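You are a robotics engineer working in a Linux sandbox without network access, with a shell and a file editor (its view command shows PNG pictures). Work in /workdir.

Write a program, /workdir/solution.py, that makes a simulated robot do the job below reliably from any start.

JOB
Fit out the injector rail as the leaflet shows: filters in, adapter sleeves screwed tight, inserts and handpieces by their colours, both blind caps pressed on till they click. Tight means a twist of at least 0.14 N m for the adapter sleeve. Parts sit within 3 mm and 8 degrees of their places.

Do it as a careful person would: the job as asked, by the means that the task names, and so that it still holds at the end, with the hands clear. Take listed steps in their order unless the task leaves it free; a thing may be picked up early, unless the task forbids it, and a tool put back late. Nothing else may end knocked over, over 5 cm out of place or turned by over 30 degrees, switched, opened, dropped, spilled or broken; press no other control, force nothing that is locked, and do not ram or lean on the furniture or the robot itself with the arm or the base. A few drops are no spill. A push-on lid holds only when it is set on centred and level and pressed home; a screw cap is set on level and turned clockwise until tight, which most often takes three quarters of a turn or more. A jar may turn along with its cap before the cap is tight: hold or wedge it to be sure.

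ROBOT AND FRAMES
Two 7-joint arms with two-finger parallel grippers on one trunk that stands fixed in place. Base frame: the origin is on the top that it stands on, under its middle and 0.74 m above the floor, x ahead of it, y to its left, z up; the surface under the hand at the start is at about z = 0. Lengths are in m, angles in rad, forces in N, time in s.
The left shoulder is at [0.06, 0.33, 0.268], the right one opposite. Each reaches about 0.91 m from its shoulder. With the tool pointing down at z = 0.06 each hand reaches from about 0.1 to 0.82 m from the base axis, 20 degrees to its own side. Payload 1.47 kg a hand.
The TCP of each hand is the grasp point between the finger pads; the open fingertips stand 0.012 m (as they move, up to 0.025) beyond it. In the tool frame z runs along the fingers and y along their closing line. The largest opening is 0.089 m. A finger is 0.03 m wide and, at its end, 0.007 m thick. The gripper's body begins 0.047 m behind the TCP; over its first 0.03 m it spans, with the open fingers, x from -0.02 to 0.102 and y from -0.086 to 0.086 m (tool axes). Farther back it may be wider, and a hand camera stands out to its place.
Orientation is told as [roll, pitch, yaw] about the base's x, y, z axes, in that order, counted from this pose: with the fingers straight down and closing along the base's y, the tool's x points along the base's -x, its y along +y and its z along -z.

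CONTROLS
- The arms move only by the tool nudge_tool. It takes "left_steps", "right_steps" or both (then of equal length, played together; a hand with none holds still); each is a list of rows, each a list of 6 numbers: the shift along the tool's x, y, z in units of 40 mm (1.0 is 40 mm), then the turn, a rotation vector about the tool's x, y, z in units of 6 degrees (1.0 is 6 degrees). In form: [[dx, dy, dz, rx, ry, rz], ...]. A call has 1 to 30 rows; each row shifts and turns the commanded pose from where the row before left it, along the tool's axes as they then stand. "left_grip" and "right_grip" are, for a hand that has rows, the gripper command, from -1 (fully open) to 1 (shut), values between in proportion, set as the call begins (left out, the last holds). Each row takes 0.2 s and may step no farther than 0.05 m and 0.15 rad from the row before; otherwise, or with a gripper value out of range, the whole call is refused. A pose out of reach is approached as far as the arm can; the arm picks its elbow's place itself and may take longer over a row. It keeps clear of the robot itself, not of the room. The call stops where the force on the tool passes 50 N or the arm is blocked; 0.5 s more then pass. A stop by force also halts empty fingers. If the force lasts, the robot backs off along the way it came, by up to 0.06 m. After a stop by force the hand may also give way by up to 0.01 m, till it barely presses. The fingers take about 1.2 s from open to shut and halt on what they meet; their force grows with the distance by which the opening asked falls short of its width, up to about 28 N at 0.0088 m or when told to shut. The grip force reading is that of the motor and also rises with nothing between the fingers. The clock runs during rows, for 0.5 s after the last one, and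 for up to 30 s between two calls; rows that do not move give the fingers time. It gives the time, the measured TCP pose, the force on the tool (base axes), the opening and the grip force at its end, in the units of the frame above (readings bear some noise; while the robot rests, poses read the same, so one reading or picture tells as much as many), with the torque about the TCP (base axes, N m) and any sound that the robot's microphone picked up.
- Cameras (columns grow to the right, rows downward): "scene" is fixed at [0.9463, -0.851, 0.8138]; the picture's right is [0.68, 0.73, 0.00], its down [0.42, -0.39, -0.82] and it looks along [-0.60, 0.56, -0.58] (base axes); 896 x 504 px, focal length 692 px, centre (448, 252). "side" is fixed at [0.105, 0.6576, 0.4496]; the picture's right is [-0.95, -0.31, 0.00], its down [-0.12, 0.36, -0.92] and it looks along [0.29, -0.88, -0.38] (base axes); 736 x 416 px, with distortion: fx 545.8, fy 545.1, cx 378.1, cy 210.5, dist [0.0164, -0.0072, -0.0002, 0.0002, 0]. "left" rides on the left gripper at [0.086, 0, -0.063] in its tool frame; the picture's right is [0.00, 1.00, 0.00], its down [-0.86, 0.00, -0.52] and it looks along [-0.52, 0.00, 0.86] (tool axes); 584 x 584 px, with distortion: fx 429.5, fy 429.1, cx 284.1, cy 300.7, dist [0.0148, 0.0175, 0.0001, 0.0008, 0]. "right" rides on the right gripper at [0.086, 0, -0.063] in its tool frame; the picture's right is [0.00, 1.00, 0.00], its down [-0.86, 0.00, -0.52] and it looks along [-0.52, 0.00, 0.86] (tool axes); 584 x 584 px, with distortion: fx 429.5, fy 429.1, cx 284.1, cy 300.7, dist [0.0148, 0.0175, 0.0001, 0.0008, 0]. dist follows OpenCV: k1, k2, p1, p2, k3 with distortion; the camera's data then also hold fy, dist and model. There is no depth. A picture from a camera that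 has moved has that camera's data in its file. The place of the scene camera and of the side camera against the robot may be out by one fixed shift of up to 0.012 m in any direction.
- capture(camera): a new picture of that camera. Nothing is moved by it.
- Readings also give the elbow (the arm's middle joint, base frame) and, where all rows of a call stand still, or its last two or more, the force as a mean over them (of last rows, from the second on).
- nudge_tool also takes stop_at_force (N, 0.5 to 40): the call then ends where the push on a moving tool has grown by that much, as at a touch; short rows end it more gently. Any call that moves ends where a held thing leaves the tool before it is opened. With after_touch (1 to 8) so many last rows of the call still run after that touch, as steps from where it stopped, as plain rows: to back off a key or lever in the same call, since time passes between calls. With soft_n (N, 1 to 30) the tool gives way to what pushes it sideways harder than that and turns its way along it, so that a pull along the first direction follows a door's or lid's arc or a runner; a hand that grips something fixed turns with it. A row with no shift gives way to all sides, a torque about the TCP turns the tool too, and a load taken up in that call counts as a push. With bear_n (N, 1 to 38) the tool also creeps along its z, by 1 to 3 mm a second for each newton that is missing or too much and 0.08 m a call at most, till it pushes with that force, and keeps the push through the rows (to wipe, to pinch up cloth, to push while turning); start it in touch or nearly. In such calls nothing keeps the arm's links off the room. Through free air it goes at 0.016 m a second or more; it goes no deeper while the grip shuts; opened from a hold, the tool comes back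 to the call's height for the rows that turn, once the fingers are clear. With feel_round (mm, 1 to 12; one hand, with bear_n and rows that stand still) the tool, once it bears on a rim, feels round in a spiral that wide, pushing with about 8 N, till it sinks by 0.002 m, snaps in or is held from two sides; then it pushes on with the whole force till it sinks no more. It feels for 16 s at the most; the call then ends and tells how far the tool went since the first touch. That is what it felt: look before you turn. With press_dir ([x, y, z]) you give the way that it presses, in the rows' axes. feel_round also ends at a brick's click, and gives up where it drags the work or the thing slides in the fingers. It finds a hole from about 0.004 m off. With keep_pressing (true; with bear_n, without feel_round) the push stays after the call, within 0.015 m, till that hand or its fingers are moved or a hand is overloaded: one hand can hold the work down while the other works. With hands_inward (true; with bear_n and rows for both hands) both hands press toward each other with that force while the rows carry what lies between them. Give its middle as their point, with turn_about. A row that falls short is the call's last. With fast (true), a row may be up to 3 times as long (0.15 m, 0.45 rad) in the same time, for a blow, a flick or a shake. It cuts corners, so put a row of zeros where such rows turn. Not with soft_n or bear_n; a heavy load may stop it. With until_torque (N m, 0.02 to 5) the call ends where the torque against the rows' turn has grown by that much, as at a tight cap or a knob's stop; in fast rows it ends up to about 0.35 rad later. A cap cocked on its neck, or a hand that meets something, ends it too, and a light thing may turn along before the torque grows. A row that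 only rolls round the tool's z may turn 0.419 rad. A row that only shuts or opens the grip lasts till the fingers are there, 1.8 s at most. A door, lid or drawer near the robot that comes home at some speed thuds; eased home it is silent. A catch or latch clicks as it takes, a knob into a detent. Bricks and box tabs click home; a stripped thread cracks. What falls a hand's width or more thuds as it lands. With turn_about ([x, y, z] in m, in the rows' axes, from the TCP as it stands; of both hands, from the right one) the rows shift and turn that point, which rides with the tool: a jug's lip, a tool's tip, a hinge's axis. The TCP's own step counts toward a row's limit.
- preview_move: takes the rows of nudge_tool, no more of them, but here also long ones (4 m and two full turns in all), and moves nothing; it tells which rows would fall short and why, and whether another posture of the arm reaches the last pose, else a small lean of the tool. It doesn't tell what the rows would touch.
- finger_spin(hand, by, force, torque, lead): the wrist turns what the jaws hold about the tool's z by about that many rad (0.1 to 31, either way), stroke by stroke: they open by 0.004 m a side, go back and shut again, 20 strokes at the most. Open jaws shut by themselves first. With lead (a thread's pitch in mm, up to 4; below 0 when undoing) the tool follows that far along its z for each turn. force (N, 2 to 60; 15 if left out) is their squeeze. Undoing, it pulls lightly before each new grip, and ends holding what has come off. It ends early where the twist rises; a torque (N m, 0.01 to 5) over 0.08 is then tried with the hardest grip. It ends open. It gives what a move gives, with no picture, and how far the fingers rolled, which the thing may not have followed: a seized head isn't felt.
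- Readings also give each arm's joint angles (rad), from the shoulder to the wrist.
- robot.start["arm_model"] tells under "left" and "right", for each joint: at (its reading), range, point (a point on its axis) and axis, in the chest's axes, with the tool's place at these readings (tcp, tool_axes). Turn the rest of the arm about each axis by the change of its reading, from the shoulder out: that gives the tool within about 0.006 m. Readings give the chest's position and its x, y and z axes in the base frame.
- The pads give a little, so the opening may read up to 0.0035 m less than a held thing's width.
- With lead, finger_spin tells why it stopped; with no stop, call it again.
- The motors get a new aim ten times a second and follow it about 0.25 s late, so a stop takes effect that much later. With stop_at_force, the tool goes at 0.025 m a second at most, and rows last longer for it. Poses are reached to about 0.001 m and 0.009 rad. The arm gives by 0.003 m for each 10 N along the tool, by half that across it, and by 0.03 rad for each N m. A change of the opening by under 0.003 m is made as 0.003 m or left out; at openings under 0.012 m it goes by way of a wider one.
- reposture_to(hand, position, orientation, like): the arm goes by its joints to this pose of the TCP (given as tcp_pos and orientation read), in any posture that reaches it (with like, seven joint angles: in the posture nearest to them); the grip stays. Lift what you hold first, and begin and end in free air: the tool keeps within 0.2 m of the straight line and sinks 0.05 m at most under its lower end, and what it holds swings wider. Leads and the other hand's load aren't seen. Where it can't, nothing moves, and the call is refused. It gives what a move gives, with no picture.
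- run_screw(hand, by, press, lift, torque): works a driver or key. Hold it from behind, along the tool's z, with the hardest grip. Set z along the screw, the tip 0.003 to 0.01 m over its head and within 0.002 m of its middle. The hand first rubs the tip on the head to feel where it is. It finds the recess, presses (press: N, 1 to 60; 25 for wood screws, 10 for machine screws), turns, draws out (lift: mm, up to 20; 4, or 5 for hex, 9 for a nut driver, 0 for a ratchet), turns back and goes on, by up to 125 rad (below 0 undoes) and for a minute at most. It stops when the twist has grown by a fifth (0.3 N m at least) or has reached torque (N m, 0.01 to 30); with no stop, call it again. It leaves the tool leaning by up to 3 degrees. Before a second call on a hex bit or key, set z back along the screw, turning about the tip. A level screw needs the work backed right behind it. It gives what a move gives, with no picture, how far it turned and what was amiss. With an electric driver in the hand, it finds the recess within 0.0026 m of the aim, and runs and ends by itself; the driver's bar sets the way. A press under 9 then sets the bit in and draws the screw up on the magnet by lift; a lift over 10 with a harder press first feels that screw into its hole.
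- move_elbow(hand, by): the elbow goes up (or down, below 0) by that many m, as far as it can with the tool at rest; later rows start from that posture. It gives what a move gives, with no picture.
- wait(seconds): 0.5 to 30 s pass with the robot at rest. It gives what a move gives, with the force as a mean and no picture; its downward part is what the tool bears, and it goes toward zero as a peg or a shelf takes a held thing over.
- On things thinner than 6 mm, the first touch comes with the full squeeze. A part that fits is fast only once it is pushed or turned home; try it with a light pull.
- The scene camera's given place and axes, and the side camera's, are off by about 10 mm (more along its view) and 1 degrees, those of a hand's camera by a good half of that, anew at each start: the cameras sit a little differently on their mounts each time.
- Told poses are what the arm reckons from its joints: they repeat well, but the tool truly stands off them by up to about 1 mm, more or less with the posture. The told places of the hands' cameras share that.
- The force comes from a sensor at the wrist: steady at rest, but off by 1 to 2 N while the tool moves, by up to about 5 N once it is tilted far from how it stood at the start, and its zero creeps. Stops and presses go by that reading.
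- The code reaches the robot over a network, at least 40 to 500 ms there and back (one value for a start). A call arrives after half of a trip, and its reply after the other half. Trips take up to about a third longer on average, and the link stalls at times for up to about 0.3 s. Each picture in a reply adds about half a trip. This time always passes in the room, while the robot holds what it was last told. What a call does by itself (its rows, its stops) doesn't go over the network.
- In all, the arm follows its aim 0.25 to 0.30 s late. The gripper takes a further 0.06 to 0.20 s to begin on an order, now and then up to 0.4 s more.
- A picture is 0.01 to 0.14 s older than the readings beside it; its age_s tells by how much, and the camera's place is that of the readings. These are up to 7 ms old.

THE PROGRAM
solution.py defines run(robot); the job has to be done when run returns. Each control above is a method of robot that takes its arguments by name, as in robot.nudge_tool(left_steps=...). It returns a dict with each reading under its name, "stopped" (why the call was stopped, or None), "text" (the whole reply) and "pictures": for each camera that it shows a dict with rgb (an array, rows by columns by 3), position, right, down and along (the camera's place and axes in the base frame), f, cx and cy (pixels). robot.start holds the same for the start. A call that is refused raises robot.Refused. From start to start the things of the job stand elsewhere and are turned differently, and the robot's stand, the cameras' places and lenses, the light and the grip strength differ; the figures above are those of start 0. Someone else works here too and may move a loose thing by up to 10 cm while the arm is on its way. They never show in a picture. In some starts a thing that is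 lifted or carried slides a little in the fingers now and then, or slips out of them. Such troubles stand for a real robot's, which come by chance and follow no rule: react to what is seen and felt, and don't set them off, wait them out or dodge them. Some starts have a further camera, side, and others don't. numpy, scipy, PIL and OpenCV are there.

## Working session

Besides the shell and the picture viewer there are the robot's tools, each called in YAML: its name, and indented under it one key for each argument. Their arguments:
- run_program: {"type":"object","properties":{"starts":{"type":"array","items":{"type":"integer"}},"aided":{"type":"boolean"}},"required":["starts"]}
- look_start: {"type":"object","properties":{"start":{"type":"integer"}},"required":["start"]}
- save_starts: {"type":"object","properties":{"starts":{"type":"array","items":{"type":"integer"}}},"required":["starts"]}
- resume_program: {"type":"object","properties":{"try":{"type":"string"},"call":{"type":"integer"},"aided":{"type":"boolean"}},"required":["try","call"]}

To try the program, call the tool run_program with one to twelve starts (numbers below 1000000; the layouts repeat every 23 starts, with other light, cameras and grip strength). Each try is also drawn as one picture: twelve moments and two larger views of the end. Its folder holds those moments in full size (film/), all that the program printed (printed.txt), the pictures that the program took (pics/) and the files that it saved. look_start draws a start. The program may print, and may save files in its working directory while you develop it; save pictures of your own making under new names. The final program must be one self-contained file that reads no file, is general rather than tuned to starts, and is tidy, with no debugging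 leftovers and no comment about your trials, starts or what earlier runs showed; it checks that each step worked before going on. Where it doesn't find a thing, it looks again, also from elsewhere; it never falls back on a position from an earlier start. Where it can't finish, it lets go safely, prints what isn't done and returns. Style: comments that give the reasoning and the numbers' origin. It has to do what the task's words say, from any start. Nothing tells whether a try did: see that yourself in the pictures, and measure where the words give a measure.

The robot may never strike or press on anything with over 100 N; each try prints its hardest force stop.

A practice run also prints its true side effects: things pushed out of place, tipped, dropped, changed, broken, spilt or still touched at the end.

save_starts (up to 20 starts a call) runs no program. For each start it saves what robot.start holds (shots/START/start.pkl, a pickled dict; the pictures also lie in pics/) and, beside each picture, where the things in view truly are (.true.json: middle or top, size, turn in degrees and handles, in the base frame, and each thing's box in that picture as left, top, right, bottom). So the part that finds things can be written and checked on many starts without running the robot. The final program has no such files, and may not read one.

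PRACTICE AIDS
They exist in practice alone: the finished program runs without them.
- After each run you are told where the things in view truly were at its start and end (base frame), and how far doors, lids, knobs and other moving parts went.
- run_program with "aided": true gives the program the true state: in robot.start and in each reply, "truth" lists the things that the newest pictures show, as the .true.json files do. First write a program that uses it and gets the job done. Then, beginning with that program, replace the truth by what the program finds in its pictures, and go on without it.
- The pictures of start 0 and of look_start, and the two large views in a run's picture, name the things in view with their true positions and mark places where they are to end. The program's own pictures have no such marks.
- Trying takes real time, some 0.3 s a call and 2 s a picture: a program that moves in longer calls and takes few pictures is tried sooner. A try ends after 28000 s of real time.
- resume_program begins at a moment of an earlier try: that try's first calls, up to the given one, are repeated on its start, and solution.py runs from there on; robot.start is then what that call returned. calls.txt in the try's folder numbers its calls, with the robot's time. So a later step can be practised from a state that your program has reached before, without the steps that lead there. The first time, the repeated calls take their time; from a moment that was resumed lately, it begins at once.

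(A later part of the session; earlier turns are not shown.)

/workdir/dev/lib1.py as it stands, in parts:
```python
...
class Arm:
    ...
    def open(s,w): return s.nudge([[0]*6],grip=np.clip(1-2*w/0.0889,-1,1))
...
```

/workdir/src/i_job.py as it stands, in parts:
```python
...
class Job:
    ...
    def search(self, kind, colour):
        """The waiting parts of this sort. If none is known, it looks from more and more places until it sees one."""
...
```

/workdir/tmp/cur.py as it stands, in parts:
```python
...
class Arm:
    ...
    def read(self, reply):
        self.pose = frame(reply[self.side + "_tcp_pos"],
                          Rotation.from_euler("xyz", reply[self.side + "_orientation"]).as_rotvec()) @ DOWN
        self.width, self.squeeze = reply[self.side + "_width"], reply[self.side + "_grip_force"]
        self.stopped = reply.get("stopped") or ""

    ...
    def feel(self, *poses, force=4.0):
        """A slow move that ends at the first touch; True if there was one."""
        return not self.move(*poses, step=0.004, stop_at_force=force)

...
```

run_program:
  starts: [102,114]

```text
start 102: the program ran to its end; ended at 1183 s after 459 calls; force stops 0; side effects: none; picture: runs/016_start102/film.png
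truly, at the start (base frame, m): ceramic filter middle [0.395, 0.201, 0.016], turned -90.0 degrees; red insert middle [0.184, -0.413, 0.013], turned -79.0 degrees; red-banded handpiece middle [0.382, -0.389, 0.063], turned -180.0 degrees; ceramic filter middle [0.395, 0.157, 0.016], turned -90.0 degrees; blue insert middle [0.322, -0.325, 0.013], turned -113.0 degrees; blue-banded handpiece middle [0.382, -0.493, 0.066], turned 180.0 degrees; ceramic filter middle [0.395, 0.113, 0.016], turned -90.0 degrees; green insert middle [0.315, -0.435, 0.013], turned -87.0 degrees; green-banded handpiece middle [0.385, -0.337, 0.066], turned -180.0 degrees; ceramic filter middle [0.395, 0.069, 0.016], turned -90.0 degrees; yellow insert middle [0.251, -0.481, 0.013], turned -90.0 degrees; yellow-banded handpiece middle [0.382, -0.441, 0.06], turned -180.0 degrees; adapter sleeve middle [0.376, -0.022, 0.022], turned -68.0 degrees; adapter sleeve middle [0.164, 0.094, 0.022], turned -116.0 degrees; adapter sleeve middle [0.275, 0.116, 0.022], turned -56.0 degrees; adapter sleeve middle [0.333, 0.136, 0.022], turned -111.0 degrees
truly, at the end (base frame, m): ceramic filter middle [0.265, -0.23, 0.046], turned -69.0 degrees; red insert middle [0.265, -0.05, 0.076], turned -55.0 degrees; red-banded handpiece middle [0.262, -0.05, 0.122], turned 180.0 degrees; ceramic filter middle [0.266, -0.17, 0.046], turned -90.0 degrees; blue insert middle [0.264, -0.11, 0.076], turned 165.0 degrees; blue-banded handpiece middle [0.382, -0.493, 0.066], turned 180.0 degrees; ceramic filter middle [0.265, -0.05, 0.046], turned -90.0 degrees; green insert middle [0.265, -0.17, 0.076], turned 144.0 degrees; green-banded handpiece middle [0.265, -0.17, 0.125], turned -158.0 degrees; ceramic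 filter middle [0.265, -0.11, 0.046], turned -90.0 degrees; yellow insert middle [0.251, -0.481, 0.013], turned -90.0 degrees; yellow-banded handpiece middle [0.382, -0.441, 0.06], turned -180.0 degrees; adapter sleeve middle [0.361, -0.062, 0.016], turned 22.0 degrees; adapter sleeve middle [0.265, -0.17, 0.056], turned -156.0 degrees; adapter sleeve middle [0.265, -0.05, 0.056], turned -55.0 degrees; adapter sleeve middle [0.265, -0.11, 0.056], turned -111.0 degrees
sleeve: it slipped out of the fingers
blue insert: it slipped out of the fingers
Not done: the sleeve on port 5
Not done: the blue insert on port 3
Not done: the yellow insert on port 5
Not done: the blue handpiece on port 3
Not done: the yellow handpiece on port 5

start 114: the program ran to its end; ended at 1493 s after 722 calls; force stops 0; side effects: none; picture: runs/016_start114/film.png
truly, at the start (base frame, m): ceramic filter middle [0.563, 0.287, 0.016], turned -135.0 degrees; red insert middle [0.126, -0.045, 0.013], turned -153.0 degrees; red-banded handpiece middle [0.136, -0.121, 0.063], turned 135.0 degrees; ceramic filter middle [0.532, 0.256, 0.016], turned -135.0 degrees; blue insert middle [0.039, 0.08, 0.013], turned -145.0 degrees; blue-banded handpiece middle [0.063, -0.194, 0.066], turned 135.0 degrees; ceramic filter middle [0.501, 0.225, 0.016], turned -135.0 degrees; green insert middle [0.062, -0.117, 0.013], turned -143.0 degrees; green-banded handpiece middle [0.175, -0.086, 0.066], turned 135.0 degrees; ceramic filter middle [0.47, 0.194, 0.016], turned -135.0 degrees; yellow insert middle [-0.088, 0.01, 0.013], turned -142.0 degrees; yellow-banded handpiece middle [0.1, -0.158, 0.06], turned 135.0 degrees; adapter sleeve middle [0.349, 0.39, 0.022], turned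 -119.0 degrees; adapter sleeve middle [0.421, 0.403, 0.022], turned -108.0 degrees; adapter sleeve middle [0.301, 0.321, 0.022], turned -150.0 degrees; adapter sleeve middle [0.406, 0.305, 0.022], turned -134.0 degrees
truly, at the end (base frame, m): ceramic filter middle [0.166, 0.074, 0.046], turned -135.0 degrees; red insert middle [0.293, 0.202, 0.076], turned -154.0 degrees; red-banded handpiece middle [0.291, 0.204, 0.122], turned 136.0 degrees; ceramic filter middle [0.293, 0.202, 0.046], turned -135.0 degrees; blue insert middle [0.25, 0.159, 0.076], turned -161.0 degrees; blue-banded handpiece middle [0.253, 0.157, 0.125], turned -34.0 degrees; ceramic filter middle [0.251, 0.159, 0.046], turned -135.0 degrees; green insert middle [0.209, 0.117, 0.076], turned -103.0 degrees; green-banded handpiece middle [0.209, 0.116, 0.125], turned 135.0 degrees; ceramic filter middle [0.209, 0.116, 0.046], turned -135.0 degrees; yellow insert middle [0.166, 0.074, 0.076], turned 9.0 degrees; yellow-banded handpiece middle [0.164, 0.076, 0.119], turned 136.0 degrees; adapter sleeve middle [0.251, 0.159, 0.056], turned -78.0 degrees; adapter sleeve middle [0.209, 0.117, 0.056], turned -107.0 degrees; adapter sleeve middle [0.166, 0.074, 0.056], turned -111.0 degrees; adapter sleeve middle [0.293, 0.202, 0.056], turned -127.0 degrees
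sleeve: it is not where it was
cap: the left arm did not get through: stopped in row 1 (left hand): the held thing left the tool; the commanded pose is now the measured one
yellow insert: the fingers did not close on it
yellow insert: the right arm can't get there: it found no way there; nothing moved
blue handpiece: the right arm can't reach all of the way
blue handpiece: the right arm can't reach all of the way
blue handpiece: the right arm can't reach all of the way
blue handpiece: the right arm can't reach all of the way
blue handpiece: the right arm can't reach all of the way
blue handpiece: the right arm can't reach all of the way
blue handpiece: the right arm can't reach all of the way
blue handpiece: the right arm can't reach all of the way
blue handpiece: the right arm can't reach all of the way
blue handpiece: the right arm can't reach all of the way
blue handpiece: the right arm can't reach all of the way
blue handpiece: the right arm can't reach all of the way
blue handpiece: the right arm can't reach all of the way
blue handpiece: the right arm can't reach all of the way
blue handpiece: the right arm can't reach all of the way
blue handpiece: the right arm can't reach all of the way
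blue handpiece: the right arm can't reach all of the way
blue handpiece: the right arm can't reach all of the way
blue handpiece: the right arm can't reach all of the way
blue handpiece: the right arm can't reach all of the way
yellow handpiece: it is not where it was
```

```bash
cd /workdir && grep -n "SETBACK\| fit (" runs/016_start102/out.txt | cut -c1-170; grep -n "SETBACK\| fit (" runs/016_start114/out.txt | cut -c1-150 | awk '!/transfer SETBACK/' | head -70
```

```text
87:     fit ( filter  1) -> None 3.0s
115:     fit ( filter  2) -> None 3.0s
148:     fit ( filter  3) -> None 3.5s
176:     fit ( filter  4) -> None 2.3s
216:     fit ( sleeve  1) -> None 3.4s
234:     transfer SETBACK it slipped out of the fingers
284:     fit ( sleeve  2) -> None 4.9s
324:     fit ( sleeve  3) -> None 3.3s
375:     fit ( sleeve  4) -> None 21.4s
424:     fit ( sleeve  4) -> None 21.0s
459:     fit ( cap  0) -> None 2.9s
495:     fit ( cap  5) -> None 2.3s
532:     fit ( insert red 1) -> None 2.1s
553:     set_in SETBACK it does not go in
556:     transfer SETBACK it slipped out of the fingers
560:     fit ( insert blue 2) -> None 2.4s
598:     fit ( insert green 3) -> None 3.3s
627:     fit ( handpiece red 1) -> None 3.3s
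663:     fit ( handpiece green 3) -> None 2.0s
85:     fit ( filter  1) -> None 4.4s
113:     fit ( filter  2) -> None 3.5s
141:     fit ( filter  3) -> None 3.0s
169:     fit ( filter  4) -> None 2.6s
209:     fit ( sleeve  1) -> None 2.7s
222:     take SETBACK it is not where it was
264:     fit ( sleeve  2) -> None 5.8s
304:     fit ( sleeve  3) -> None 2.2s
350:     fit ( sleeve  4) -> None 3.3s
386:     fit ( cap  0) -> None 2.7s
444:     fit ( cap  5) -> None 8.4s
488:     fit ( insert red 1) -> None 2.7s
526:     fit ( insert blue 2) -> None 4.1s
564:     fit ( insert green 3) -> None 3.9s
580:     take SETBACK the fingers did not close on it
587:     take SETBACK the right arm can't get there: it found no way there; nothing moved
633:     fit ( insert yellow 4) -> None 10.9s
669:     fit ( handpiece red 1) -> None 4.0s
683:     take SETBACK the right arm can't reach all of the way
697:     take SETBACK the right arm can't reach all of the way
711:     take SETBACK the right arm can't reach all of the way
725:     take SETBACK the right arm can't reach all of the way
739:     take SETBACK the right arm can't reach all of the way
753:     take SETBACK the right arm can't reach all of the way
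767:     take SETBACK the right arm can't reach all of the way
781:     take SETBACK the right arm can't reach all of the way
795:     take SETBACK the right arm can't reach all of the way
809:     take SETBACK the right arm can't reach all of the way
823:     take SETBACK the right arm can't reach all of the way
837:     take SETBACK the right arm can't reach all of the way
851:     take SETBACK the right arm can't reach all of the way
865:     take SETBACK the right arm can't reach all of the way
879:     take SETBACK the right arm can't reach all of the way
893:     take SETBACK the right arm can't reach all of the way
907:     take SETBACK the right arm can't reach all of the way
921:     take SETBACK the right arm can't reach all of the way
935:     take SETBACK the right arm can't reach all of the way
949:     take SETBACK the right arm can't reach all of the way
951:     fit ( handpiece blue 2) -> None 83.0s
979:     fit ( handpiece green 3) -> None 1.9s
1000:     take SETBACK it is not where it was
1044:     fit ( handpiece yellow 4) -> None 9.1s
1082:     fit ( handpiece blue 2) -> None 5.0s
```

View /workdir/runs/016_start102/film.png

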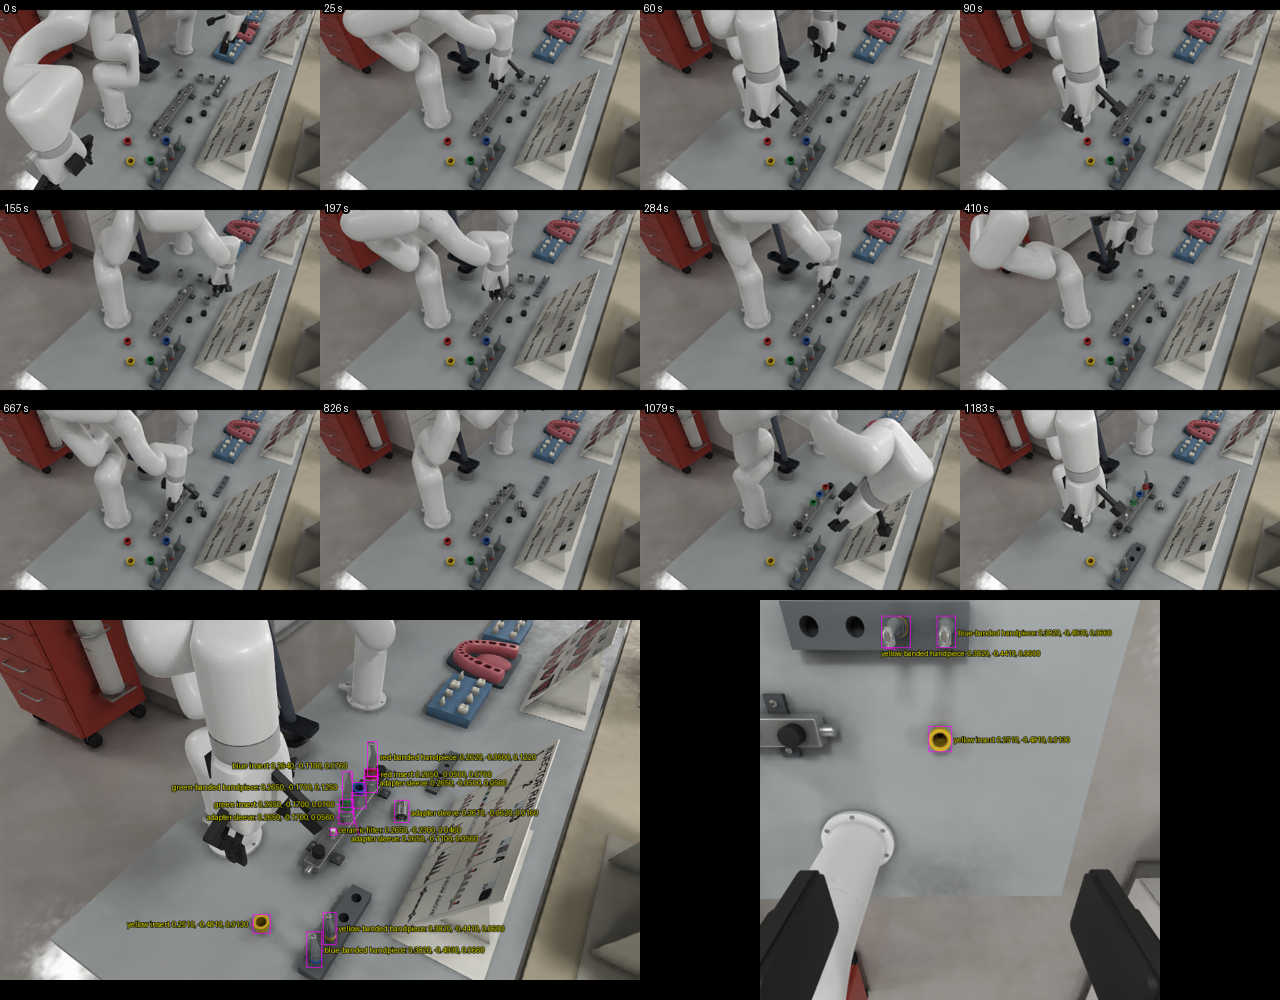

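```bash
cd /workdir && sed -n '217,240p;533,560p' runs/016_start102/out.txt | sed -E 's/ +/ /g; s/\[ /[/g; s/ \]/]/g; s/(fit|work)\///g; s/stop_at_force/saf/' | cut -c1-300
```

```text
 search -> (<sleeve [0.3731 -0.0209 0.] 0.65> <sleeve [0.3328 0.1362 0.] 0.71> <sleeve [0.1637 0.0952 0.] 0.73>) 0.0s
 next_move ( (<sleeve [0.3731 -0.0209 0.] 0.65> <sleeve [0.3328 0.1362 0.] 0.71> <sleeve [0.1637 0.0952 0.] 0.73>) 2 right) -> Move(right <sleeve [0.3731 -0.0209 0.] 0.65> y120p0r0 -> <sleeve [0.2649 -0.1091 0.0345] 0.00> y120p0r0 hover 0.067) 0.6s
154 382s r take/bring/rise [0.2641 -0.049 0.3307] w 0.0464 0.1 F [0.3 0.7 0.1] q7 -0.1 
155 385s r transfer/take/bring/reposture [0.3731 -0.0205 0.3302] w 0.0464 0.1 F [0. 0.9 0.1] q7 1.8 
156 look r pose-aim [-0.1 0.2 0.1] [-1. -1. -3.]
 note + () - () 1.2s
158 388s r transfer/take/open_to {'right_grip': -0.03} [0.3729 -0.0206 0.3301] w 0.0464 0.0 F [-0.1 0.7 0.3] q7 1.8 
159 390s r take/go [0.373 -0.0211 0.0975] w 0.0464 0.0 F [0.2 0.4 0.1] q7 1.8 
160 look r pose-aim [-0.6 -0. -0.1] [-2. -0. -3.]
 locate (view <sleeve [0.3731 -0.0209 0.] 0.65> 0.0080) -> <sleeve [0.3766 -0.022 0.] 0.51> 0.0s
161 394s r take/feel {'saf': 4.0} [0.3765 -0.0222 0.0498] w 0.046 0.0 F [0.1 0.6 0.2] q7 1.8 
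162 396s r transfer/take/open_to {'right_grip': 1.0} [0.3765 -0.0221 0.0501] w 0.0316 20.6 F [0. 0.5 0.2] q7 1.8 
 take -> way(z 0.152 mid [0.318 -0.0639]) 1.5s
163 397s r transfer/go [0.3772 -0.0216 0.0557] w 0.0316 20.9 F [0.1 0.3 -0.5] q7 1.8 
164 399s r transfer/go [0.3476 -0.0398 0.1518] w 0.0 15.6 F [0.1 0.3 -0.3] q7 1.8 stopped in row 9 (right hand): the held thing left the tool; the commanded pose is now the measured one thud
165 400s r transfer/open_to {'right_grip': 1.0} [0.3476 -0.0398 0.1517] w 0.0 16.3 F [0.1 0.3 -0.3] q7 1.8 
166 402s r transfer/open_to {'right_grip': -0.03} [0.3476 -0.0398 0.1516] w 0.046 0.0 F [0.2 0.4 -0.3] q7 1.8 
 transfer SETBACK it slipped out of the fingers
167 look r pose-aim [-0.1 0.2 -0.] [-2. -0. 1.]
 locate (view <sleeve [0.2649 -0.1091 0.0345] 0.00> 0.0040) -> None 0.0s
168 404s r look_from/bring/rise [0.3474 -0.0402 0.3296] w 0.046 0.0 F [0.2 0.3 -0.2] q7 1.8 
169 410s r sits/look_from/bring/reposture [0.1853 -0.1892 0.3415] w 0.046 0.1 F [0. 0.4 0.1] q7 -2.2 
170 412s r sits/look_from/open_to {'right_grip': -1.0} [0.1854 -0.189 0.3415] w 0.0888 0.0 F [0.1 0.3 0.] q7 -2.2 
171 look r pose-aim [-0.4 0.4 0.1] [4. 2. -2.]
 search -> (<blue insert [0.3222 -0.3249 0.] 0.98>) 0.0s
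 next_move ( (<blue insert [0.3222 -0.3249 0.] 0.98>) 2 right) -> Move(right <blue insert [0.3222 -0.3249 0.] 0.98> y-160p10r-0 -> <blue insert [0.2649 -0.1091 0.063] 0.00> y120p10r-0 hover 0.070) 0.5s
369 991s r take/bring/rise [0.2653 -0.0515 0.3294] w 0.046 0.1 F [0.2 0.7 0.3] q7 0.8 
370 993s r transfer/take/bring/reposture [0.2938 -0.3358 0.3294] w 0.0464 0.0 F [0.3 1. 0.9] q7 -0.4 
371 look r pose-aim [0.3 -0.3 -0.3] [2. -2. 2.]
 note + () - () 1.3s
373 996s r transfer/take/open_to {'right_grip': -0.03} [0.2941 -0.3353 0.3297] w 0.0464 0.1 F [0.2 0.8 0.8] q7 -0.4 
374 998s r take/go [0.311 -0.3287 0.0815] w 0.0464 0.0 F [0. 0.9 0.5] q7 -0.5 
375 look r pose-aim [-0.5 -0.1 0.3] [1. -3. 2.]
 locate (view <blue insert [0.3222 -0.3249 0.] 0.98> 0.0080) -> <blue insert [0.3223 -0.3254 0.] 0.99> 0.0s
376 1002s r take/feel {'saf': 4.0} [0.3185 -0.3265 0.0426] w 0.046 0.1 F [0.1 0.8 0.7] q7 -0.5 
377 1003s r transfer/take/open_to {'right_grip': 0.37} [0.3183 -0.3268 0.0426] w 0.0256 8.8 F [-0.9 3.3 4.9] q7 -0.5 
 take -> way(z 0.175 mid [0.3075 -0.2225]) 1.5s
378 1005s r transfer/go [0.3187 -0.327 0.0475] w 0.0248 9.8 F [-9.1 2.9 20.2] q7 -0.5 
379 1011s r transfer/go [0.2626 -0.1055 0.175] w 0.0284 1.8 F [0.3 0.9 0.6] q7 1.4 
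380 look r pose-aim [-0.8 0. 0.5] [-1. 2. -2.]
 see_held (view <blue insert [0.264 -0.109 0.1325] 0.00>) -> <blue insert [0.264 -0.109 0.1325] 0.00> 0.1s
 locate (view <sleeve [0.2649 -0.1091 0.0345] 0.00> 0.0030) -> <sleeve [0.2651 -0.1106 0.0345] 0.49> 0.0s
381 1012s r set_in/go [0.2636 -0.1074 0.1758] w 0.0284 1.4 F [0.3 0.8 0.9] q7 1.4 
382 1016s r set_in/feel {'saf': 4.0} [0.2628 -0.1067 0.1224] w 0.0276 0.0 F [0. 1.1 0.9] q7 1.4 stopped in row 16 (right hand): the force on the tool changed by as much as was asked; the commanded pose now lies on the row's line, as far along as 
 set_in SETBACK it does not go in
383 1017s r transfer/open_to {'right_grip': 0.37} [0.2629 -0.1066 0.1227] w 0.0276 0.1 F [0. 1. 0.9] q7 1.4 
384 1019s r transfer/open_to {'right_grip': -0.03} [0.2629 -0.1066 0.1226] w 0.0456 0.0 F [0. 1.2 0.9] q7 1.4 
 transfer SETBACK it slipped out of the fingers
385 look r pose-aim [-0. 0.2 0.2] [0. -1. -0.]
 locate (view <blue insert [0.2651 -0.1106 0.063] 0.00> 0.0040) -> <blue insert [0.2647 -0.11 0.063] 0.99> 0.0s
 sits ( insert blue 2) -> True 0.1s
 fit ( insert blue 2) -> None 2.4s
```

```bash
cd /workdir && sed -n '210,224p;387,444p' runs/016_start114/out.txt | sed -E 's/ +/ /g; s/\[ /[/g; s/ \]/]/g; s/(fit|work)\///g; s/stop_at_force/saf/' | cut -c1-210
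```

```text
 search -> (<sleeve [0.3486 0.3897 0.] 0.64> <sleeve [0.4207 0.4034 0.] 0.70> <sleeve [0.3007 0.3201 0.] 0.76>) 0.0s
 next_move ( (<sleeve [0.3486 0.3897 0.] 0.64> <sleeve [0.4207 0.4034 0.] 0.70> <sleeve [0.3007 0.3201 0.] 0.76>) 2 left) -> Move(left <sleeve [0.4207 0.4034 0.] 0.70> y85p0r0 -> <sleeve [0.2507 0.1585 0.0345] 
148 353s l take/bring/rise [0.2923 0.2012 0.3296] w 0.0457 0.0 F [0.5 0.3 -0.4] q7 -0.4 
149 356s l transfer/take/bring/reposture [0.4206 0.4038 0.3301] w 0.0457 0.1 F [0.2 0.5 -0.2] q7 -1.8 
150 look l pose-aim [-0.3 0.4 0.2] [2. 3. -4.]
 note + () - () 1.3s
152 358s l transfer/take/open_to {'left_grip': -0.03} [0.4205 0.4035 0.33] w 0.0457 0.1 F [0. 0.4 -0.2] q7 -1.8 
153 360s l take/go [0.4207 0.4042 0.0975] w 0.0457 0.1 F [0.1 0.2 0.] q7 -1.8 
154 look l pose-aim [-0.2 0.6 0.1] [0. 3. -5.]
 locate (view <sleeve [0.4207 0.4034 0.] 0.70> 0.0080) -> None 0.0s
155 361s l transfer/take/open_to {'left_grip': -0.03} [0.4201 0.4033 0.0978] w 0.0457 0.1 F [0. 0. -0.1] q7 -1.8 
156 362s l transfer/take [0.4209 0.4033 0.2012] w 0.0457 0.0 F [-0.1 0.1 0.2] q7 -1.8 
 take SETBACK it is not where it was
 transfer SETBACK it is not where it was
 search -> (<sleeve [0.3486 0.3897 0.] 0.64> <sleeve [0.3007 0.3201 0.] 0.76>) 0.0s
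 search -> (<cap [0.2387 0.0892 0.] 1.00>) 0.0s
 next_move ( (<cap [0.2387 0.0892 0.] 1.00>) 5 left) -> Move(left <cap [0.2387 0.0892 0.] 1.00> y135p-10r-0 -> <cap [0.1236 0.031 0.034] 0.00> y-165p-10r-0 hover 0.067) 2.3s
272 816s l take/bring/rise [0.3367 0.2435 0.3295] w 0.0421 0.0 F [-0.1 0.7 0.1] q7 -2.3 
273 820s l transfer/take/bring/reposture [0.2597 0.0676 0.3296] w 0.0421 0.0 F [-0.4 0.6 0.5] q7 0.1 
274 look l pose-aim [-0.4 -0.1 -0.3] [2. -3. -1.]
 note + () - () 1.2s
276 822s l transfer/take/open_to {'left_grip': 0.06} [0.2598 0.0678 0.3295] w 0.0421 0.1 F [-0.2 0.9 0.4] q7 0.1 
277 824s l take/go [0.2468 0.081 0.075] w 0.0421 0.1 F [-0.2 0.5 0.9] q7 0.1 
278 look l pose-aim [-0.7 0.5 -0.1] [2. -5. -2.]
 locate (view <cap [0.2387 0.0892 0.] 1.00> 0.0080) -> <cap [0.2384 0.0893 0.] 0.90> 0.0s
279 827s l take/feel {'saf': 4.0} [0.2416 0.0861 0.0315] w 0.0421 0.1 F [-0.1 0.9 0.3] q7 0.1 
280 828s l transfer/take/open_to {'left_grip': 0.46} [0.2415 0.0862 0.0319] w 0.0245 12.8 F [-0.2 0.7 0.3] q7 0.1 
 take -> way(z 0.133 mid [0.1923 0.0461]) 1.5s
281 830s l transfer/go [0.2416 0.0864 0.0374] w 0.0263 6.5 F [-0.4 0.8 0.5] q7 0.1 stopped in row 1 (left hand): the held thing left the tool; the commanded pose is now the measured one 
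282 831s l transfer/open_to {'left_grip': 0.46} [0.2416 0.0864 0.0376] w 0.0256 3.8 F [-0.1 0.5 0.7] q7 0.1 
283 832s l put_back/feel {'saf': 4.0} [0.2416 0.0864 0.0373] w 0.0256 4.8 F [-0.2 0.9 0.2] q7 0.1 stopped in row 3 (left hand): the force on the tool changed by as much as was asked; the commanded pose now lies
284 833s l put_back/let_go/open_to {'left_grip': 0.06} [0.2416 0.0865 0.0372] w 0.0425 0.1 F [-0.1 0.7 0.4] q7 0.1 
285 834s l put_back/let_go [0.247 0.0808 0.0806] w 0.0425 0.1 F [-0.2 0.8 0.6] q7 0.1 
286 836s l transfer/put_back [0.2648 0.062 0.2281] w 0.0425 0.1 F [-0.2 0.8 0.3] q7 0.1 
 put_back -> None 0.0s
 transfer SETBACK the left arm did not get through: stopped in row 1 (left hand): the held thing left the tool; the commanded pose is now the measured one
 search -> (<cap [0.2384 0.0893 0.] 0.90>) 0.0s
 next_move ( (<cap [0.2384 0.0893 0.] 0.90>) 5 left) -> Move(right <cap [0.2384 0.0893 0.] 0.90> y135p-10r-0 -> <cap [0.1242 0.031 0.034] 0.00> y-165p-10r-0 hover 0.067) 2.6s
287 840s l bring/park/rise [0.2651 0.0612 0.3301] w 0.0425 0.0 F [0. 1. 0.4] q7 0.1 
288 842s l take/bring/park/reposture [0.2999 0.5001 0.3597] w 0.0425 0.1 F [-0.1 0.8 0.7] q7 -0.6 
289 846s r transfer/take/bring/reposture [0.2595 0.0682 0.3295] w 0.0299 0.0 F [-0.2 0.1 0.1] q7 1.8 
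290 look r pose-aim [-0.1 0.2 -0.4] [2. 0. 0.]
 note + () - () 1.3s
292 848s r transfer/take/open_to {'right_grip': 0.06} [0.2599 0.0677 0.3295] w 0.0421 0.1 F [-0.3 0. 0.3] q7 1.8 
293 850s r take/go [0.2466 0.0809 0.0754] w 0.0421 0.0 F [-0.3 0. 0.1] q7 1.6 
294 look r pose-aim [-0.3 0.2 0.3] [1. -1. -1.]
 locate (view <cap [0.2384 0.0893 0.] 0.90> 0.0080) -> <cap [0.2391 0.0885 0.] 0.92> 0.0s
295 854s r take/feel {'saf': 4.0} [0.2424 0.0852 0.0322] w 0.0421 0.2 F [-0.1 0. 0.2] q7 1.6 
296 855s r transfer/take/open_to {'right_grip': 0.46} [0.2424 0.0852 0.0323] w 0.0256 4.4 F [-0.5 -0.2 0.9] q7 1.6 
 take -> way(z 0.133 mid [0.1871 0.0581]) 1.6s
297 856s r transfer/go [0.2424 0.085 0.037] w 0.0256 4.3 F [-0.3 -0.2 0.1] q7 1.6 
298 861s r transfer/go [0.1287 0.0316 0.1333] w 0.0256 4.1 F [0. 0.3 0.1] q7 0.9 
299 look r pose-aim [0.4 -0.7 0.7] [1. -3. -1.]
 see_held (view <cap [0.1242 0.0302 0.1013] 0.00>) -> <cap [0.1242 0.0302 0.1013] 0.00> 0.1s
300 862s r set_in/go [0.1289 0.0317 0.1333] w 0.0256 4.2 F [-0.2 0.2 0.] q7 0.9 
301 867s r set_in/feel {'saf': 4.0} [0.1291 0.0326 0.0678] w 0.0277 14.3 F [-0.2 -0.2 1.5] q7 0.9 stopped in row 18 (right hand): the force on the tool changed by as much as was asked; the commanded pose now li
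 set_in -> None 0.2s
 transfer -> None 1.8s
302 868s r fasten/let_go/open_to {'right_grip': 0.06} [0.1291 0.0326 0.0677] w 0.0421 0.1 F [-0.1 0. 0.3] q7 0.9 
303 869s r fasten/let_go [0.1365 0.0338 0.1105] w 0.0421 0.0 F [0. 0.1 0.2] q7 0.9 
304 871s r fasten/press_on/open_to {'right_grip': 1.0} [0.1366 0.034 0.111] w 0.0 21.5 F [-0.2 0.2 0.1] q7 0.9 
305 872s r press_on/go [0.1238 0.0313 0.0977] w 0.0 21.5 F [-0.2 0.4 0.2] q7 1.1 
306 874s r press_on/feel {'saf': 4.0} [0.1239 0.0312 0.0793] w 0.0 21.3 F [-0.2 0.1 0.7] q7 1.1 stopped in row 7 (right hand): the force on the tool changed by as much as was asked; the commanded pose now lies 
307 876s r fasten/press_on/press {'bear_n': 38} [0.1238 0.0316 0.0778] w 0.0 22.5 F [-3.7 -17.6 38.5] q7 1.1 snap
308 877s r fasten/press_on [0.1246 0.0297 0.093] w 0.0 21.8 F [0. -0.2 0.2] q7 1.1 
309 878s r press_on/feel {'saf': 4.0} [0.1241 0.0307 0.078] w 0.0 21.7 F [-0.1 -0.1 1.4] q7 1.1 stopped in row 5 (right hand): the force on the tool changed by as much as was asked; the commanded pose now lies 
310 880s r fasten/press_on [0.1248 0.0301 0.1272] w 0.0 21.3 F [0. 0.2 0.3] q7 1.1 
311 881s r fasten/press_on/open_to {'right_grip': 0.06} [0.1246 0.0306 0.127] w 0.0421 0.0 F [-0.4 0.2 0.2] q7 1.1 
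 press_on -> 0.0007 0.0s
312 look r pose-aim [0.3 -0.2 -0.1] [-3. 2. 1.]
 locate (view <cap [0.1242 0.0309 0.034] 0.00> 0.0040) -> <cap [0.1238 0.0309 0.034] 1.00> 0.0s
 sits ( cap 5) -> True 0.1s
 fit ( cap 5) -> None 8.4s
```

```bash
cd /workdir && for d in runs/*/; do f=$d/out.txt; [ -f $f ] || f=$d/printed.txt; n=$(wc -l < $d/calls.txt); echo "$(basename $d) calls $n left-the-tool $(grep -c 'left the tool' $f) thud $(grep -c thud $f)"; done; grep -H "left the tool" runs/*/out.txt | sed -E 's/ +/ /g; s/runs\///; s/out.txt//' | cut -c1-170
```

```text
003_start0 calls 43 left-the-tool 0 thud 0
004_start0 calls 73 left-the-tool 0 thud 0
005_start0 calls 185 left-the-tool 0 thud 0
006_start0 calls 87 left-the-tool 0 thud 0
007_start0 calls 124 left-the-tool 0 thud 0
008_start0 calls 373 left-the-tool 0 thud 0
009_start1 calls 52 left-the-tool 0 thud 0
009_start10 calls 52 left-the-tool 0 thud 0
009_start13 calls 52 left-the-tool 0 thud 0
009_start15 calls 52 left-the-tool 0 thud 0
009_start19 calls 52 left-the-tool 0 thud 0
009_start2 calls 52 left-the-tool 0 thud 0
009_start22 calls 72 left-the-tool 0 thud 0
009_start3 calls 52 left-the-tool 0 thud 0
009_start5 calls 52 left-the-tool 0 thud 0
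009_start7 calls 52 left-the-tool 0 thud 0
010_start0 calls 54 left-the-tool 0 thud 0
010_start13 calls 54 left-the-tool 0 thud 0
010_start17 calls 54 left-the-tool 0 thud 0
010_start22 calls 46 left-the-tool 0 thud 0
010_start5 calls 54 left-the-tool 0 thud 0
010_start8 calls 54 left-the-tool 0 thud 0
011_start0 calls 429 left-the-tool 0 thud 0
011_start5 calls 470 left-the-tool 1 thud 0
012_start101 calls 454 left-the-tool 0 thud 0
012_start102 calls 660 left-the-tool 0 thud 0
012_start103 calls 441 left-the-tool 0 thud 0
012_start104 calls 539 left-the-tool 2 thud 1
012_start105 calls 441 left-the-tool 1 thud 0
012_start106 calls 450 left-the-tool 2 thud 1
012_start107 calls 429 left-the-tool 0 thud 0
012_start114 calls 565 left-the-tool 0 thud 4
013_start103 calls 509 left-the-tool 0 thud 0
014_start103 calls 424 left-the-tool 0 thud 8
015_start103 calls 592 left-the-tool 1 thud 0
016_start102 calls 459 left-the-tool 1 thud 1
016_start114 calls 721 left-the-tool 2 thud 0
011_start5/:312 831s l set_in/feel {'stop_at_force': 4.0} [ 0.269 -0.0428 0.1084] w 0.0289 1.9 F [ 0. -0.7 0. ] q7 -1.5 stopped in row 7 (left hand): the held thing left 
012_start104/:417 1149s r carry/go [ 0.3352 -0.1653 0.2179] w 0.0 20.9 F [ 0.6 1. -0.3] q7 0.6 stopped in row 15 (right hand): the held thing left the tool; the commanded
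012_start104/: carry SETBACK the right arm did not get through: stopped in row 15 (right hand): the held thing left the tool; the commanded pose is now the measured one
012_start105/:327 988s l fit/pick/open_to {'left_grip': 0.37} [ 0.1898 -0.3532 0.0434] w 0.0287 2.1 F [ 0.7 -0.1 0. ] q7 1.9 stopped in row 1 (left hand): the held thing 
012_start106/:402 1100s r carry/go [ 0.3231 -0.2088 0.2183] w 0.0 22.5 F [-0.3 -0.3 0. ] q7 0.4 stopped in row 8 (right hand): the held thing left the tool; the commanded
012_start106/: carry SETBACK the right arm did not get through: stopped in row 8 (right hand): the held thing left the tool; the commanded pose is now the measured one
015_start103/:64 1241s r transfer/take/open_to {'right_grip': 1.0} [ 0.3188 -0.1488 0.0341] w 0.0 21.3 F [0.6 1. 0.8] q7 1.8 stopped in row 1 (right hand): the held thing
016_start102/:164 399s r transfer/go [ 0.3476 -0.0398 0.1518] w 0.0 15.6 F [ 0.1 0.3 -0.3] q7 1.8 stopped in row 9 (right hand): the held thing left the tool; the command
016_start114/:281 830s l transfer/go [0.2416 0.0864 0.0374] w 0.0263 6.5 F [-0.4 0.8 0.5] q7 0.1 stopped in row 1 (left hand): the held thing left the tool; the commanded
016_start114/: transfer SETBACK the left arm did not get through: stopped in row 1 (left hand): the held thing left the tool; the commanded pose is now the measured one
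```

```bash
cd /workdir && grep -n "next_move" runs/016_start102/out.txt | tail -7 | sed -E 's/ +/ /g; s/.*-> Move/Move/' | cut -c1-220;  grep -n "next_move" runs/016_start114/out.txt | tail -34 | sed -E 's/ +/ /g; s/.*-> Move/Move/' | cut -c1-200 | awk 'NR<12 || NR>28'; sed -n '670,684p' runs/016_start114/out.txt | cut -c1-330
```

```text
Move(right <cap [ 0.3943 -0.0982 0. ] 1.00> y120p0r0 -> <cap [0.2648 0.0107 0.034 ] 0.00> y-140p0r0 hover 0.067) 0.7s
Move(right <cap [ 0.3503 -0.1656 0. ] 1.00> y120p0r0 -> <cap [ 0.265 -0.2893 0.034 ] 0.00> y-160p0r0 hover 0.067) 0.5s
Move(right <red insert [ 0.1825 -0.4125 0. ] 1.00> y150p-18r0 -> <red insert [ 0.265 -0.0491 0.063 ] 0.00> y170p-18r0 hover 0.070) 0.4s
Move(right <blue insert [ 0.3222 -0.3249 0. ] 0.98> y-160p10r-0 -> <blue insert [ 0.2649 -0.1091 0.063 ] 0.00> y120p10r-0 hover 0.070) 0.5s
Move(right <green insert [ 0.313 -0.4348 0. ] 1.00> y40p-10r0 -> <green insert [ 0.2648 -0.1694 0.063 ] 0.00> y-100p-10r0 hover 0.070) 0.5s
Move(right <red handpiece [ 0.3835 -0.3874 0.006 ] 0.75 h-0 t90> y180p-26r0 -> <red handpiece [ 0.2651 -0.0498 0.066 ] 0.00 h-0 t90> y180p-26r0 hover 0.078) 0.7s
Move(right <green handpiece [ 0.3836 -0.3355 0.006 ] 0.62 h-0 t90> y180p0r0 -> <green handpiece [ 0.2651 -0.1696 0.066 ] 0.00 h-0 t90> y180p0r0 hover 0.078) 0.1s
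Move(left <cap [0.3215 0.0859 0. ] 1.00> y25p0r0 -> <cap [0.3354 0.2435 0.034 ] 0.00> y25p0r0 hover 0.067) 0.6s
Move(left <cap [0.2387 0.0892 0. ] 1.00> y135p-10r-0 -> <cap [0.1236 0.031 0.034 ] 0.00> y-165p-10r-0 hover 0.067) 2.3s
Move(right <cap [0.2384 0.0893 0. ] 0.90> y135p-10r-0 -> <cap [0.1242 0.031 0.034 ] 0.00> y-165p-10r-0 hover 0.067) 2.6s
Move(right <red insert [ 0.126 -0.0459 0. ] 1.00> y125p0r0 -> <red insert [0.2936 0.2009 0.063 ] 0.00> y125p0r0 hover 0.070) 0.3s
Move(left <blue insert [0.0386 0.0788 0. ] 1.00> y-145p-18r-0 -> <blue insert [0.2507 0.1585 0.063 ] 0.00> y-165p-18r-0 hover 0.070) 1.0s
Move(right <green insert [ 0.0618 -0.1172 0. ] 1.00> y155p10r-0 -> <green insert [0.2089 0.116 0.063 ] 0.00> y-165p10r-0 hover 0.070) 1.4s
Move(left <yellow insert [-0.0882 0.0094 0. ] 0.89> y-65p-42r-0 -> <yellow insert [0.1659 0.0738 0.063 ] 0.00> y-5p-42r-0 hover 0.070) 1.2s
Move(right <yellow insert [-0.0885 0.0105 0. ] 0.78> y-25p-42r0 -> <yellow insert [0.1666 0.0735 0.063 ] 0.00> y115p-42r0 hover 0.070) 1.2s
Move(left <yellow insert [-0.0885 0.0105 0. ] 0.78> y-25p-42r0 -> <yellow insert [0.1659 0.0738 0.063 ] 0.00> y115p-42r0 hover 0.070) 1.2s
Move(right <red handpiece [ 0.1385 -0.124 0.006 ] 0.83 h-45 t90> y135p-26r0 -> <red handpiece [0.2946 0.1994 0.066 ] 0.00 h-45 t90> y135p-26r0 hover 0.078) 1.1s
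Move(right <blue handpiece [ 0.0646 -0.1975 0.006 ] 0.74 h-45 t90> y-15p-26r-0 -> <blue handpiece [0.2513 0.1584 0.066 ] 0.00 h-45 t90> y-15p-26r-0 hover 0.078) 1.3s
Move(right <blue handpiece [ 0.0646 -0.1975 0.006 ] 0.74 h-45 t90> y-15p-26r-0 -> <blue handpiece [0.2513 0.1584 0.066 ] 0.00 h-45 t90> y-15p-26r-0 hover 0.078) 1.5s
Move(right <blue handpiece [ 0.0646 -0.1975 0.006 ] 0.74 h-45 t90> y-15p-26r-0 -> <blue handpiece [0.2513 0.1584 0.066 ] 0.00 h-45 t90> y-15p-26r-0 hover 0.078) 1.5s
Move(right <green handpiece [ 0.1754 -0.0871 0.006 ] 0.75 h-45 t90> y135p0r0 -> <green handpiece [0.2094 0.1159 0.066 ] 0.00 h-45 t90> y135p0r0 hover 0.078) 0.2s
Move(right <yellow handpiece [ 0.6963 -0.6554 0. ] 0.57 h-45 t90> y145p18r0 -> <yellow handpiece [0.1666 0.0735 0.066 ] 0.00 h-45 t90> y145p18r0 hover 0.078) 1.5s
Move(right <yellow handpiece [ 0.1016 -0.1608 0.006 ] 0.79 h-45 t90> y145p-42r0 -> <yellow handpiece [0.1666 0.0735 0.066 ] 0.00 h-45 t90> y145p-42r0 hover 0.078) 1.5s
Move(right <blue handpiece [ 0.0646 -0.1975 0.006 ] 0.74 h-45 t90> y-45p-18r0 -> <blue handpiece [0.2513 0.1584 0.066 ] 0.00 h135 t90> y135p-18r0 hover 0.078) 2.4s
     search  -> (<blue handpiece [ 0.0646 -0.1975  0.006 ] 0.74 h-45 t90> <blue handpiece [ 3.3322 -2.9134  0.    ] 0.68 h-45 t90>) 0.0s
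     see_heading ( <blue handpiece [ 3.3322 -2.9134  0.    ] 0.68 h-45 t90>) -> None 0.0s
     next_move ( (<blue handpiece [ 0.0646 -0.1975  0.006 ] 0.74 h-45 t90> <blue handpiece [ 3.3322 -2.9134  0.    ] 0.68 h-45 t90>) 2 right) -> Move(right <blue handpiece [ 0.0646 -0.1975  0.006 ] 0.74 h-45 t90> y-15p-26r-0 -> <blue handpiece [0.2513 0.1584 0.066 ] 0.00 h-45 t90> y-15p-26r-0 hover 0.078) 1.3s
464 1186s r take/bring/rise  [0.3352 0.1605 0.3298] w 0.0331 0.0 F [-0.1 -0.1 -0.3] q7 1.5  
465 1190s r transfer/take/bring/reposture  [-0.0096 -0.1774  0.3298] w 0.0331 0.2 F [ 0.1 -0.1  0. ] q7 -1.1  
466   look r pose-aim [-0.   0.2 -0. ] [-6. -0. -3.]
     note + () - () 1.7s
467 preview right hand would fall short: row 25, 27 (row 25: the arm would meet the other arm; short by 0.009 m and 0.0 rad; no clear posture reaches the last pose from here; it does with the tool turned by [-0.105, 0.227, -0.087] rad about the base axes)
468 preview right hand would fall short: row 27 (row 27: the arm would meet the other arm; short by 0.009 m and 0.0 rad; no clear posture reaches the last pose from here; it does with the tool turned by [-0.105, 0.227, -0.087] rad about the base axes)
469 preview right hand would fall short: row 25, 27 (row 25: the arm would meet the other arm; short by 0.01 m and 0.017 rad; no clear posture reaches the last pose from here; it does with the tool turned by [-0.105, 0.227, -0.087] rad about the base axes)
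470 preview right hand would fall short: row 25, 27 (row 25: the arm would meet the other arm; short by 0.009 m and 0.0 rad; no clear posture reaches the last pose from here; it does with the tool turned by [-0.105, 0.227, -0.087] rad about the base axes)
471 preview right hand would fall short: row 27 (row 27: the arm would meet the other arm; short by 0.009 m and 0.0 rad; no clear posture reaches the last pose from here; it does with the tool turned by [-0.105, 0.227, -0.087] rad about the base axes)
472 preview right hand would fall short: row 25, 27 (row 25: the arm would meet the other arm; short by 0.01 m and 0.017 rad; no clear posture reaches the last pose from here; it does with the tool turned by [-0.105, 0.227, -0.087] rad about the base axes)
     take SETBACK the right arm can't reach all of the way
     transfer SETBACK the right arm can't reach all of the way
```

```bash
cd /workdir && cat > dev/rub.py <<'E'
import re,sys
for f in sys.argv[1:]:
    L=open(f'/workdir/runs/{f}/out.txt').read().split('\n')
    for i,l in enumerate(L):
        m=re.search(r"_grip': (0.37|0.46)\}",l)
        if m and ('take/open_to' in l or 'pick/open_to' in l):
            mv=[x for x in L[max(0,i-16):i] if 'next_move' in x]
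            d=re.search(r'Move\((\w+) <(.*?) \[.*?> (\S+)',mv[-1]).groups() if mv else m.group(1)
            out=[]
            for x in L[i:i+12]:
                k=re.search(r' w (\S+) (\S+) F \[(.*?)\]',x)
                if k:
                    F=[float(a) for a in k.group(3).split()]; out.append(f'{float(k.group(1))*1e3:.1f}/{k.group(2)}'+(f'(F{max(map(abs,F)):.0f})' if max(map(abs,F))>2.5 else ''))
                    if 'feel' in x: break
            print(f,d,' '.join(out))
E
python3 dev/rub.py 016_start102 016_start114 012_start101 012_start105 012_start107; sed -n '634,663p' runs/016_start102/out.txt | sed -E 's/ +/ /g; s/\[ /[/g; s/ \]/]/g; s/(fit|work)\///g; s/stop_at_force/saf/' | cut -c1-200
```

```text
016_start102 ('right', 'cap', 'y120p0r0') 26.0/3.4 26.0/3.1 26.0/3.5 26.0/3.5 27.6/6.9
016_start102 ('right', 'cap', 'y120p0r0') 26.0/4.6 26.0/4.4 26.0/4.5 26.0/4.2 28.0/9.1
016_start102 ('right', 'red insert', 'y150p-18r0') 28.4/1.7 28.4/1.9 28.4/1.3 28.4/1.5 30.8/5.7
016_start102 ('right', 'blue insert', 'y-160p10r-0') 25.6/8.8(F5) 24.8/9.8(F20) 28.4/1.8 28.4/1.4 27.6/0.0
016_start102 ('right', 'green insert', 'y40p-10r0') 28.4/1.2 28.4/2.1 28.4/2.1 28.4/1.9 28.4/1.8 31.2/6.4
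016_start114 ('left', 'cap', 'y25p0r0') 25.6/5.0 25.6/4.3 25.6/5.3 25.6/4.3 28.1/14.6
016_start114 ('left', 'cap', 'y135p-10r-0') 24.5/12.8 26.3/6.5 25.6/3.8 25.6/4.8
016_start114 ('right', 'cap', 'y135p-10r-0') 25.6/4.4 25.6/4.3 25.6/4.1 25.6/4.2 27.7/14.3
016_start114 ('right', 'red insert', 'y125p0r0') 27.7/3.2 27.7/2.9 27.7/2.4 27.7/3.0 27.7/3.3
016_start114 ('left', 'blue insert', 'y-145p-18r-0') 27.7/3.9(F4) 27.7/3.1 27.7/3.7 27.7/3.3 31.3/10.0
016_start114 ('right', 'green insert', 'y155p10r-0') 28.4/2.7 28.4/2.5 28.4/2.6 28.4/2.7 31.7/9.4
016_start114 ('left', 'yellow insert', 'y-65p-42r-0') 24.5/9.6 46.1/0.0 46.1/0.1 46.1/0.0 46.1/0.1
016_start114 ('left', 'yellow insert', 'y-25p-42r0') 28.8/1.8 28.8/1.4 28.8/2.0 28.8/1.3 28.8/2.1 28.8/1.8
012_start101 0.46 25.6/4.1 25.6/4.0 25.6/4.4 26.9/5.7 27.5/8.0
012_start101 0.46 25.6/5.0 25.6/4.9 25.6/5.6 26.9/6.0 28.0/9.4
012_start101 0.37 27.2/2.4 27.2/2.6 27.2/2.4 27.2/2.6 31.2/5.3
012_start101 0.37 28.5/2.0 28.5/1.9 28.5/2.3 28.5/1.6 31.2/7.0
012_start101 0.37 28.8/1.6 28.5/1.2 28.5/1.7 28.5/1.8 31.7/6.8
012_start101 0.37 28.8/2.1 28.8/1.3 28.8/1.7 28.8/1.1 28.5/1.5
012_start105 0.46 26.1/5.0 26.1/4.3 26.1/5.0 27.7/7.2 28.1/10.8
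012_start105 0.46 26.1/4.2 26.1/4.8 26.1/4.5 26.7/6.1 28.1/9.7
012_start105 0.37 28.7/1.8 28.7/1.9 28.7/2.1 28.7/2.4 31.4/8.2
012_start105 0.37 28.4/1.8 28.4/1.4 28.4/1.8 28.4/2.0 30.7/7.2
012_start105 0.37 28.7/2.1 28.4/1.9 28.4/1.8 28.4/1.6 30.7/6.6
012_start105 0.37 28.7/2.3 28.7/1.6 28.7/2.2 28.7/2.7 31.7/8.8
012_start107 0.46 26.4/3.6 26.4/3.3 26.4/3.3 27.2/4.6 28.1/6.7
012_start107 0.46 26.0/4.2 26.0/4.5 26.0/4.3 26.9/5.7 27.5/7.5
012_start107 0.37 28.7/1.9 28.7/2.2 28.7/2.9 28.7/2.0 28.7/1.9 31.6/7.1
012_start107 0.37 29.2/1.8 28.7/2.2 28.7/2.3 28.7/1.7 28.7/2.0
012_start107 0.37 28.7/1.4 28.7/1.8 28.7/1.7 28.7/1.2 28.7/1.7 30.4/5.4
012_start107 0.37 29.2/1.2 29.2/1.2 29.2/1.9 29.2/1.7 31.3/5.2
434 1117s r transfer/take/open_to {'right_grip': 0.26} [0.3833 -0.3355 0.3304] w 0.0336 0.0 F [0.1 1.2 1.] q7 -0.0 
435 1119s r take/go [0.3837 -0.3356 0.1795] w 0.0332 0.0 F [-0.3 0.8 0.8] q7 -0.0 
436 look r pose-aim [-0.1 -0. 0.] [4. -1. -2.]
 locate (view <green handpiece [0.3836 -0.3355 0.006] 0.62 h-0 t90> 0.0080) -> <green handpiece [0.3849 -0.3367 0.006] 0.88 h-0 t90> 0.0s
437 1126s r take/feel {'saf': 4.0} [0.3858 -0.3376 0.0827] w 0.0332 0.1 F [-0.1 0.7 0.9] q7 -0.0 
438 1127s r transfer/take/open_to {'right_grip': 1.0} [0.3857 -0.3377 0.0826] w 0.0176 20.9 F [-0.3 0.6 0.8] q7 -0.0 
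 take -> way(z 0.221 mid [0.3369 -0.2372]) 1.3s
439 1128s r transfer/go [0.3853 -0.3377 0.1111] w 0.0176 20.9 F [-0.1 0.8 0.2] q7 -0.0 
440 1134s r transfer/go [0.2657 -0.1705 0.2202] w 0.0176 21.2 F [0.1 0.9 0.2] q7 0.4 
441 look r pose-aim [0.8 -0.8 -0.6] [5. -2. -2.]
 see_held (view <green handpiece [0.2649 -0.1701 0.1437] 0.00 h-0 t90>) -> <green handpiece [0.2649 -0.1701 0.1437] 0.00 h-0 t90> 0.1s
 locate (view <green insert [0.2651 -0.1696 0.063] 0.00> 0.0030) -> <green insert [0.265 -0.17 0.063] 0.96> 0.0s
442 1136s r set_in/go [0.2665 -0.1714 0.2199] w 0.0176 20.7 F [-0.1 0.9 0.] q7 0.4 
443 1140s r set_in/feel {'saf': 4.0} [0.2661 -0.1712 0.1621] w 0.0176 20.8 F [-0.2 0.8 0.1] q7 0.4 stopped in row 17 (right hand): the force on the tool changed by as much as was asked; the commanded 
444 1141s r set_in/go [0.2656 -0.1703 0.221] w 0.0176 20.7 F [-0.1 0.9 0.4] q7 0.4 
445 look r pose-aim [-0.2 0.2 0.3] [2. -1. -1.]
 see_held (view <green handpiece [0.2647 -0.1697 0.1443] 0.00 h-0 t90>) -> <green handpiece [0.2647 -0.1697 0.1443] 0.00 h-0 t90> 0.1s
 locate (view <green insert [0.265 -0.17 0.063] 0.00> 0.0030) -> <green insert [0.2655 -0.1698 0.063] 0.93> 0.0s
446 1143s r set_in/go [0.2665 -0.1695 0.2204] w 0.0176 20.4 F [-0.1 0.8 0.1] q7 0.4 
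447 1147s r set_in/feel {'saf': 4.0} [0.2664 -0.1697 0.164] w 0.0176 20.8 F [-0.2 0.9 0.] q7 0.4 stopped in row 16 (right hand): the force on the tool changed by as much as was asked; the commanded po
448 1166s r transfer/set_in/press {'bear_n': 8, 'feel_round': 4} [0.2698 -0.1711 0.14] w 0.0176 21.3 F [0.9 3.7 5.3] q7 0.4 
 set_in -> None 0.5s
 transfer -> None 1.8s
449 1168s r fasten/press {'bear_n': 12} [0.2701 -0.1709 0.14] w 0.0176 21.2 F [-1.5 2.3 12.3] q7 0.4 
450 1169s r fasten/let_go/open_to {'right_grip': 0.26} [0.2698 -0.171 0.1399] w 0.0328 0.2 F [-0.1 0.6 0.8] q7 0.4 
451 1171s r fasten/let_go [0.268 -0.1734 0.2315] w 0.0328 0.0 F [0. 0.8 1.] q7 0.4 
452 look r pose-aim [-0. 0. -0.] [1. -2. -1.]
 locate (view <green handpiece [0.2655 -0.1698 0.066] 0.00 h-0 t90> 0.0040) -> <green handpiece [0.2651 -0.1697 0.066] 0.98 h-0 t90> 0.0s
 sits ( handpiece green 3) -> True 0.1s
 fit ( handpiece green 3) -> None 2.0s
```

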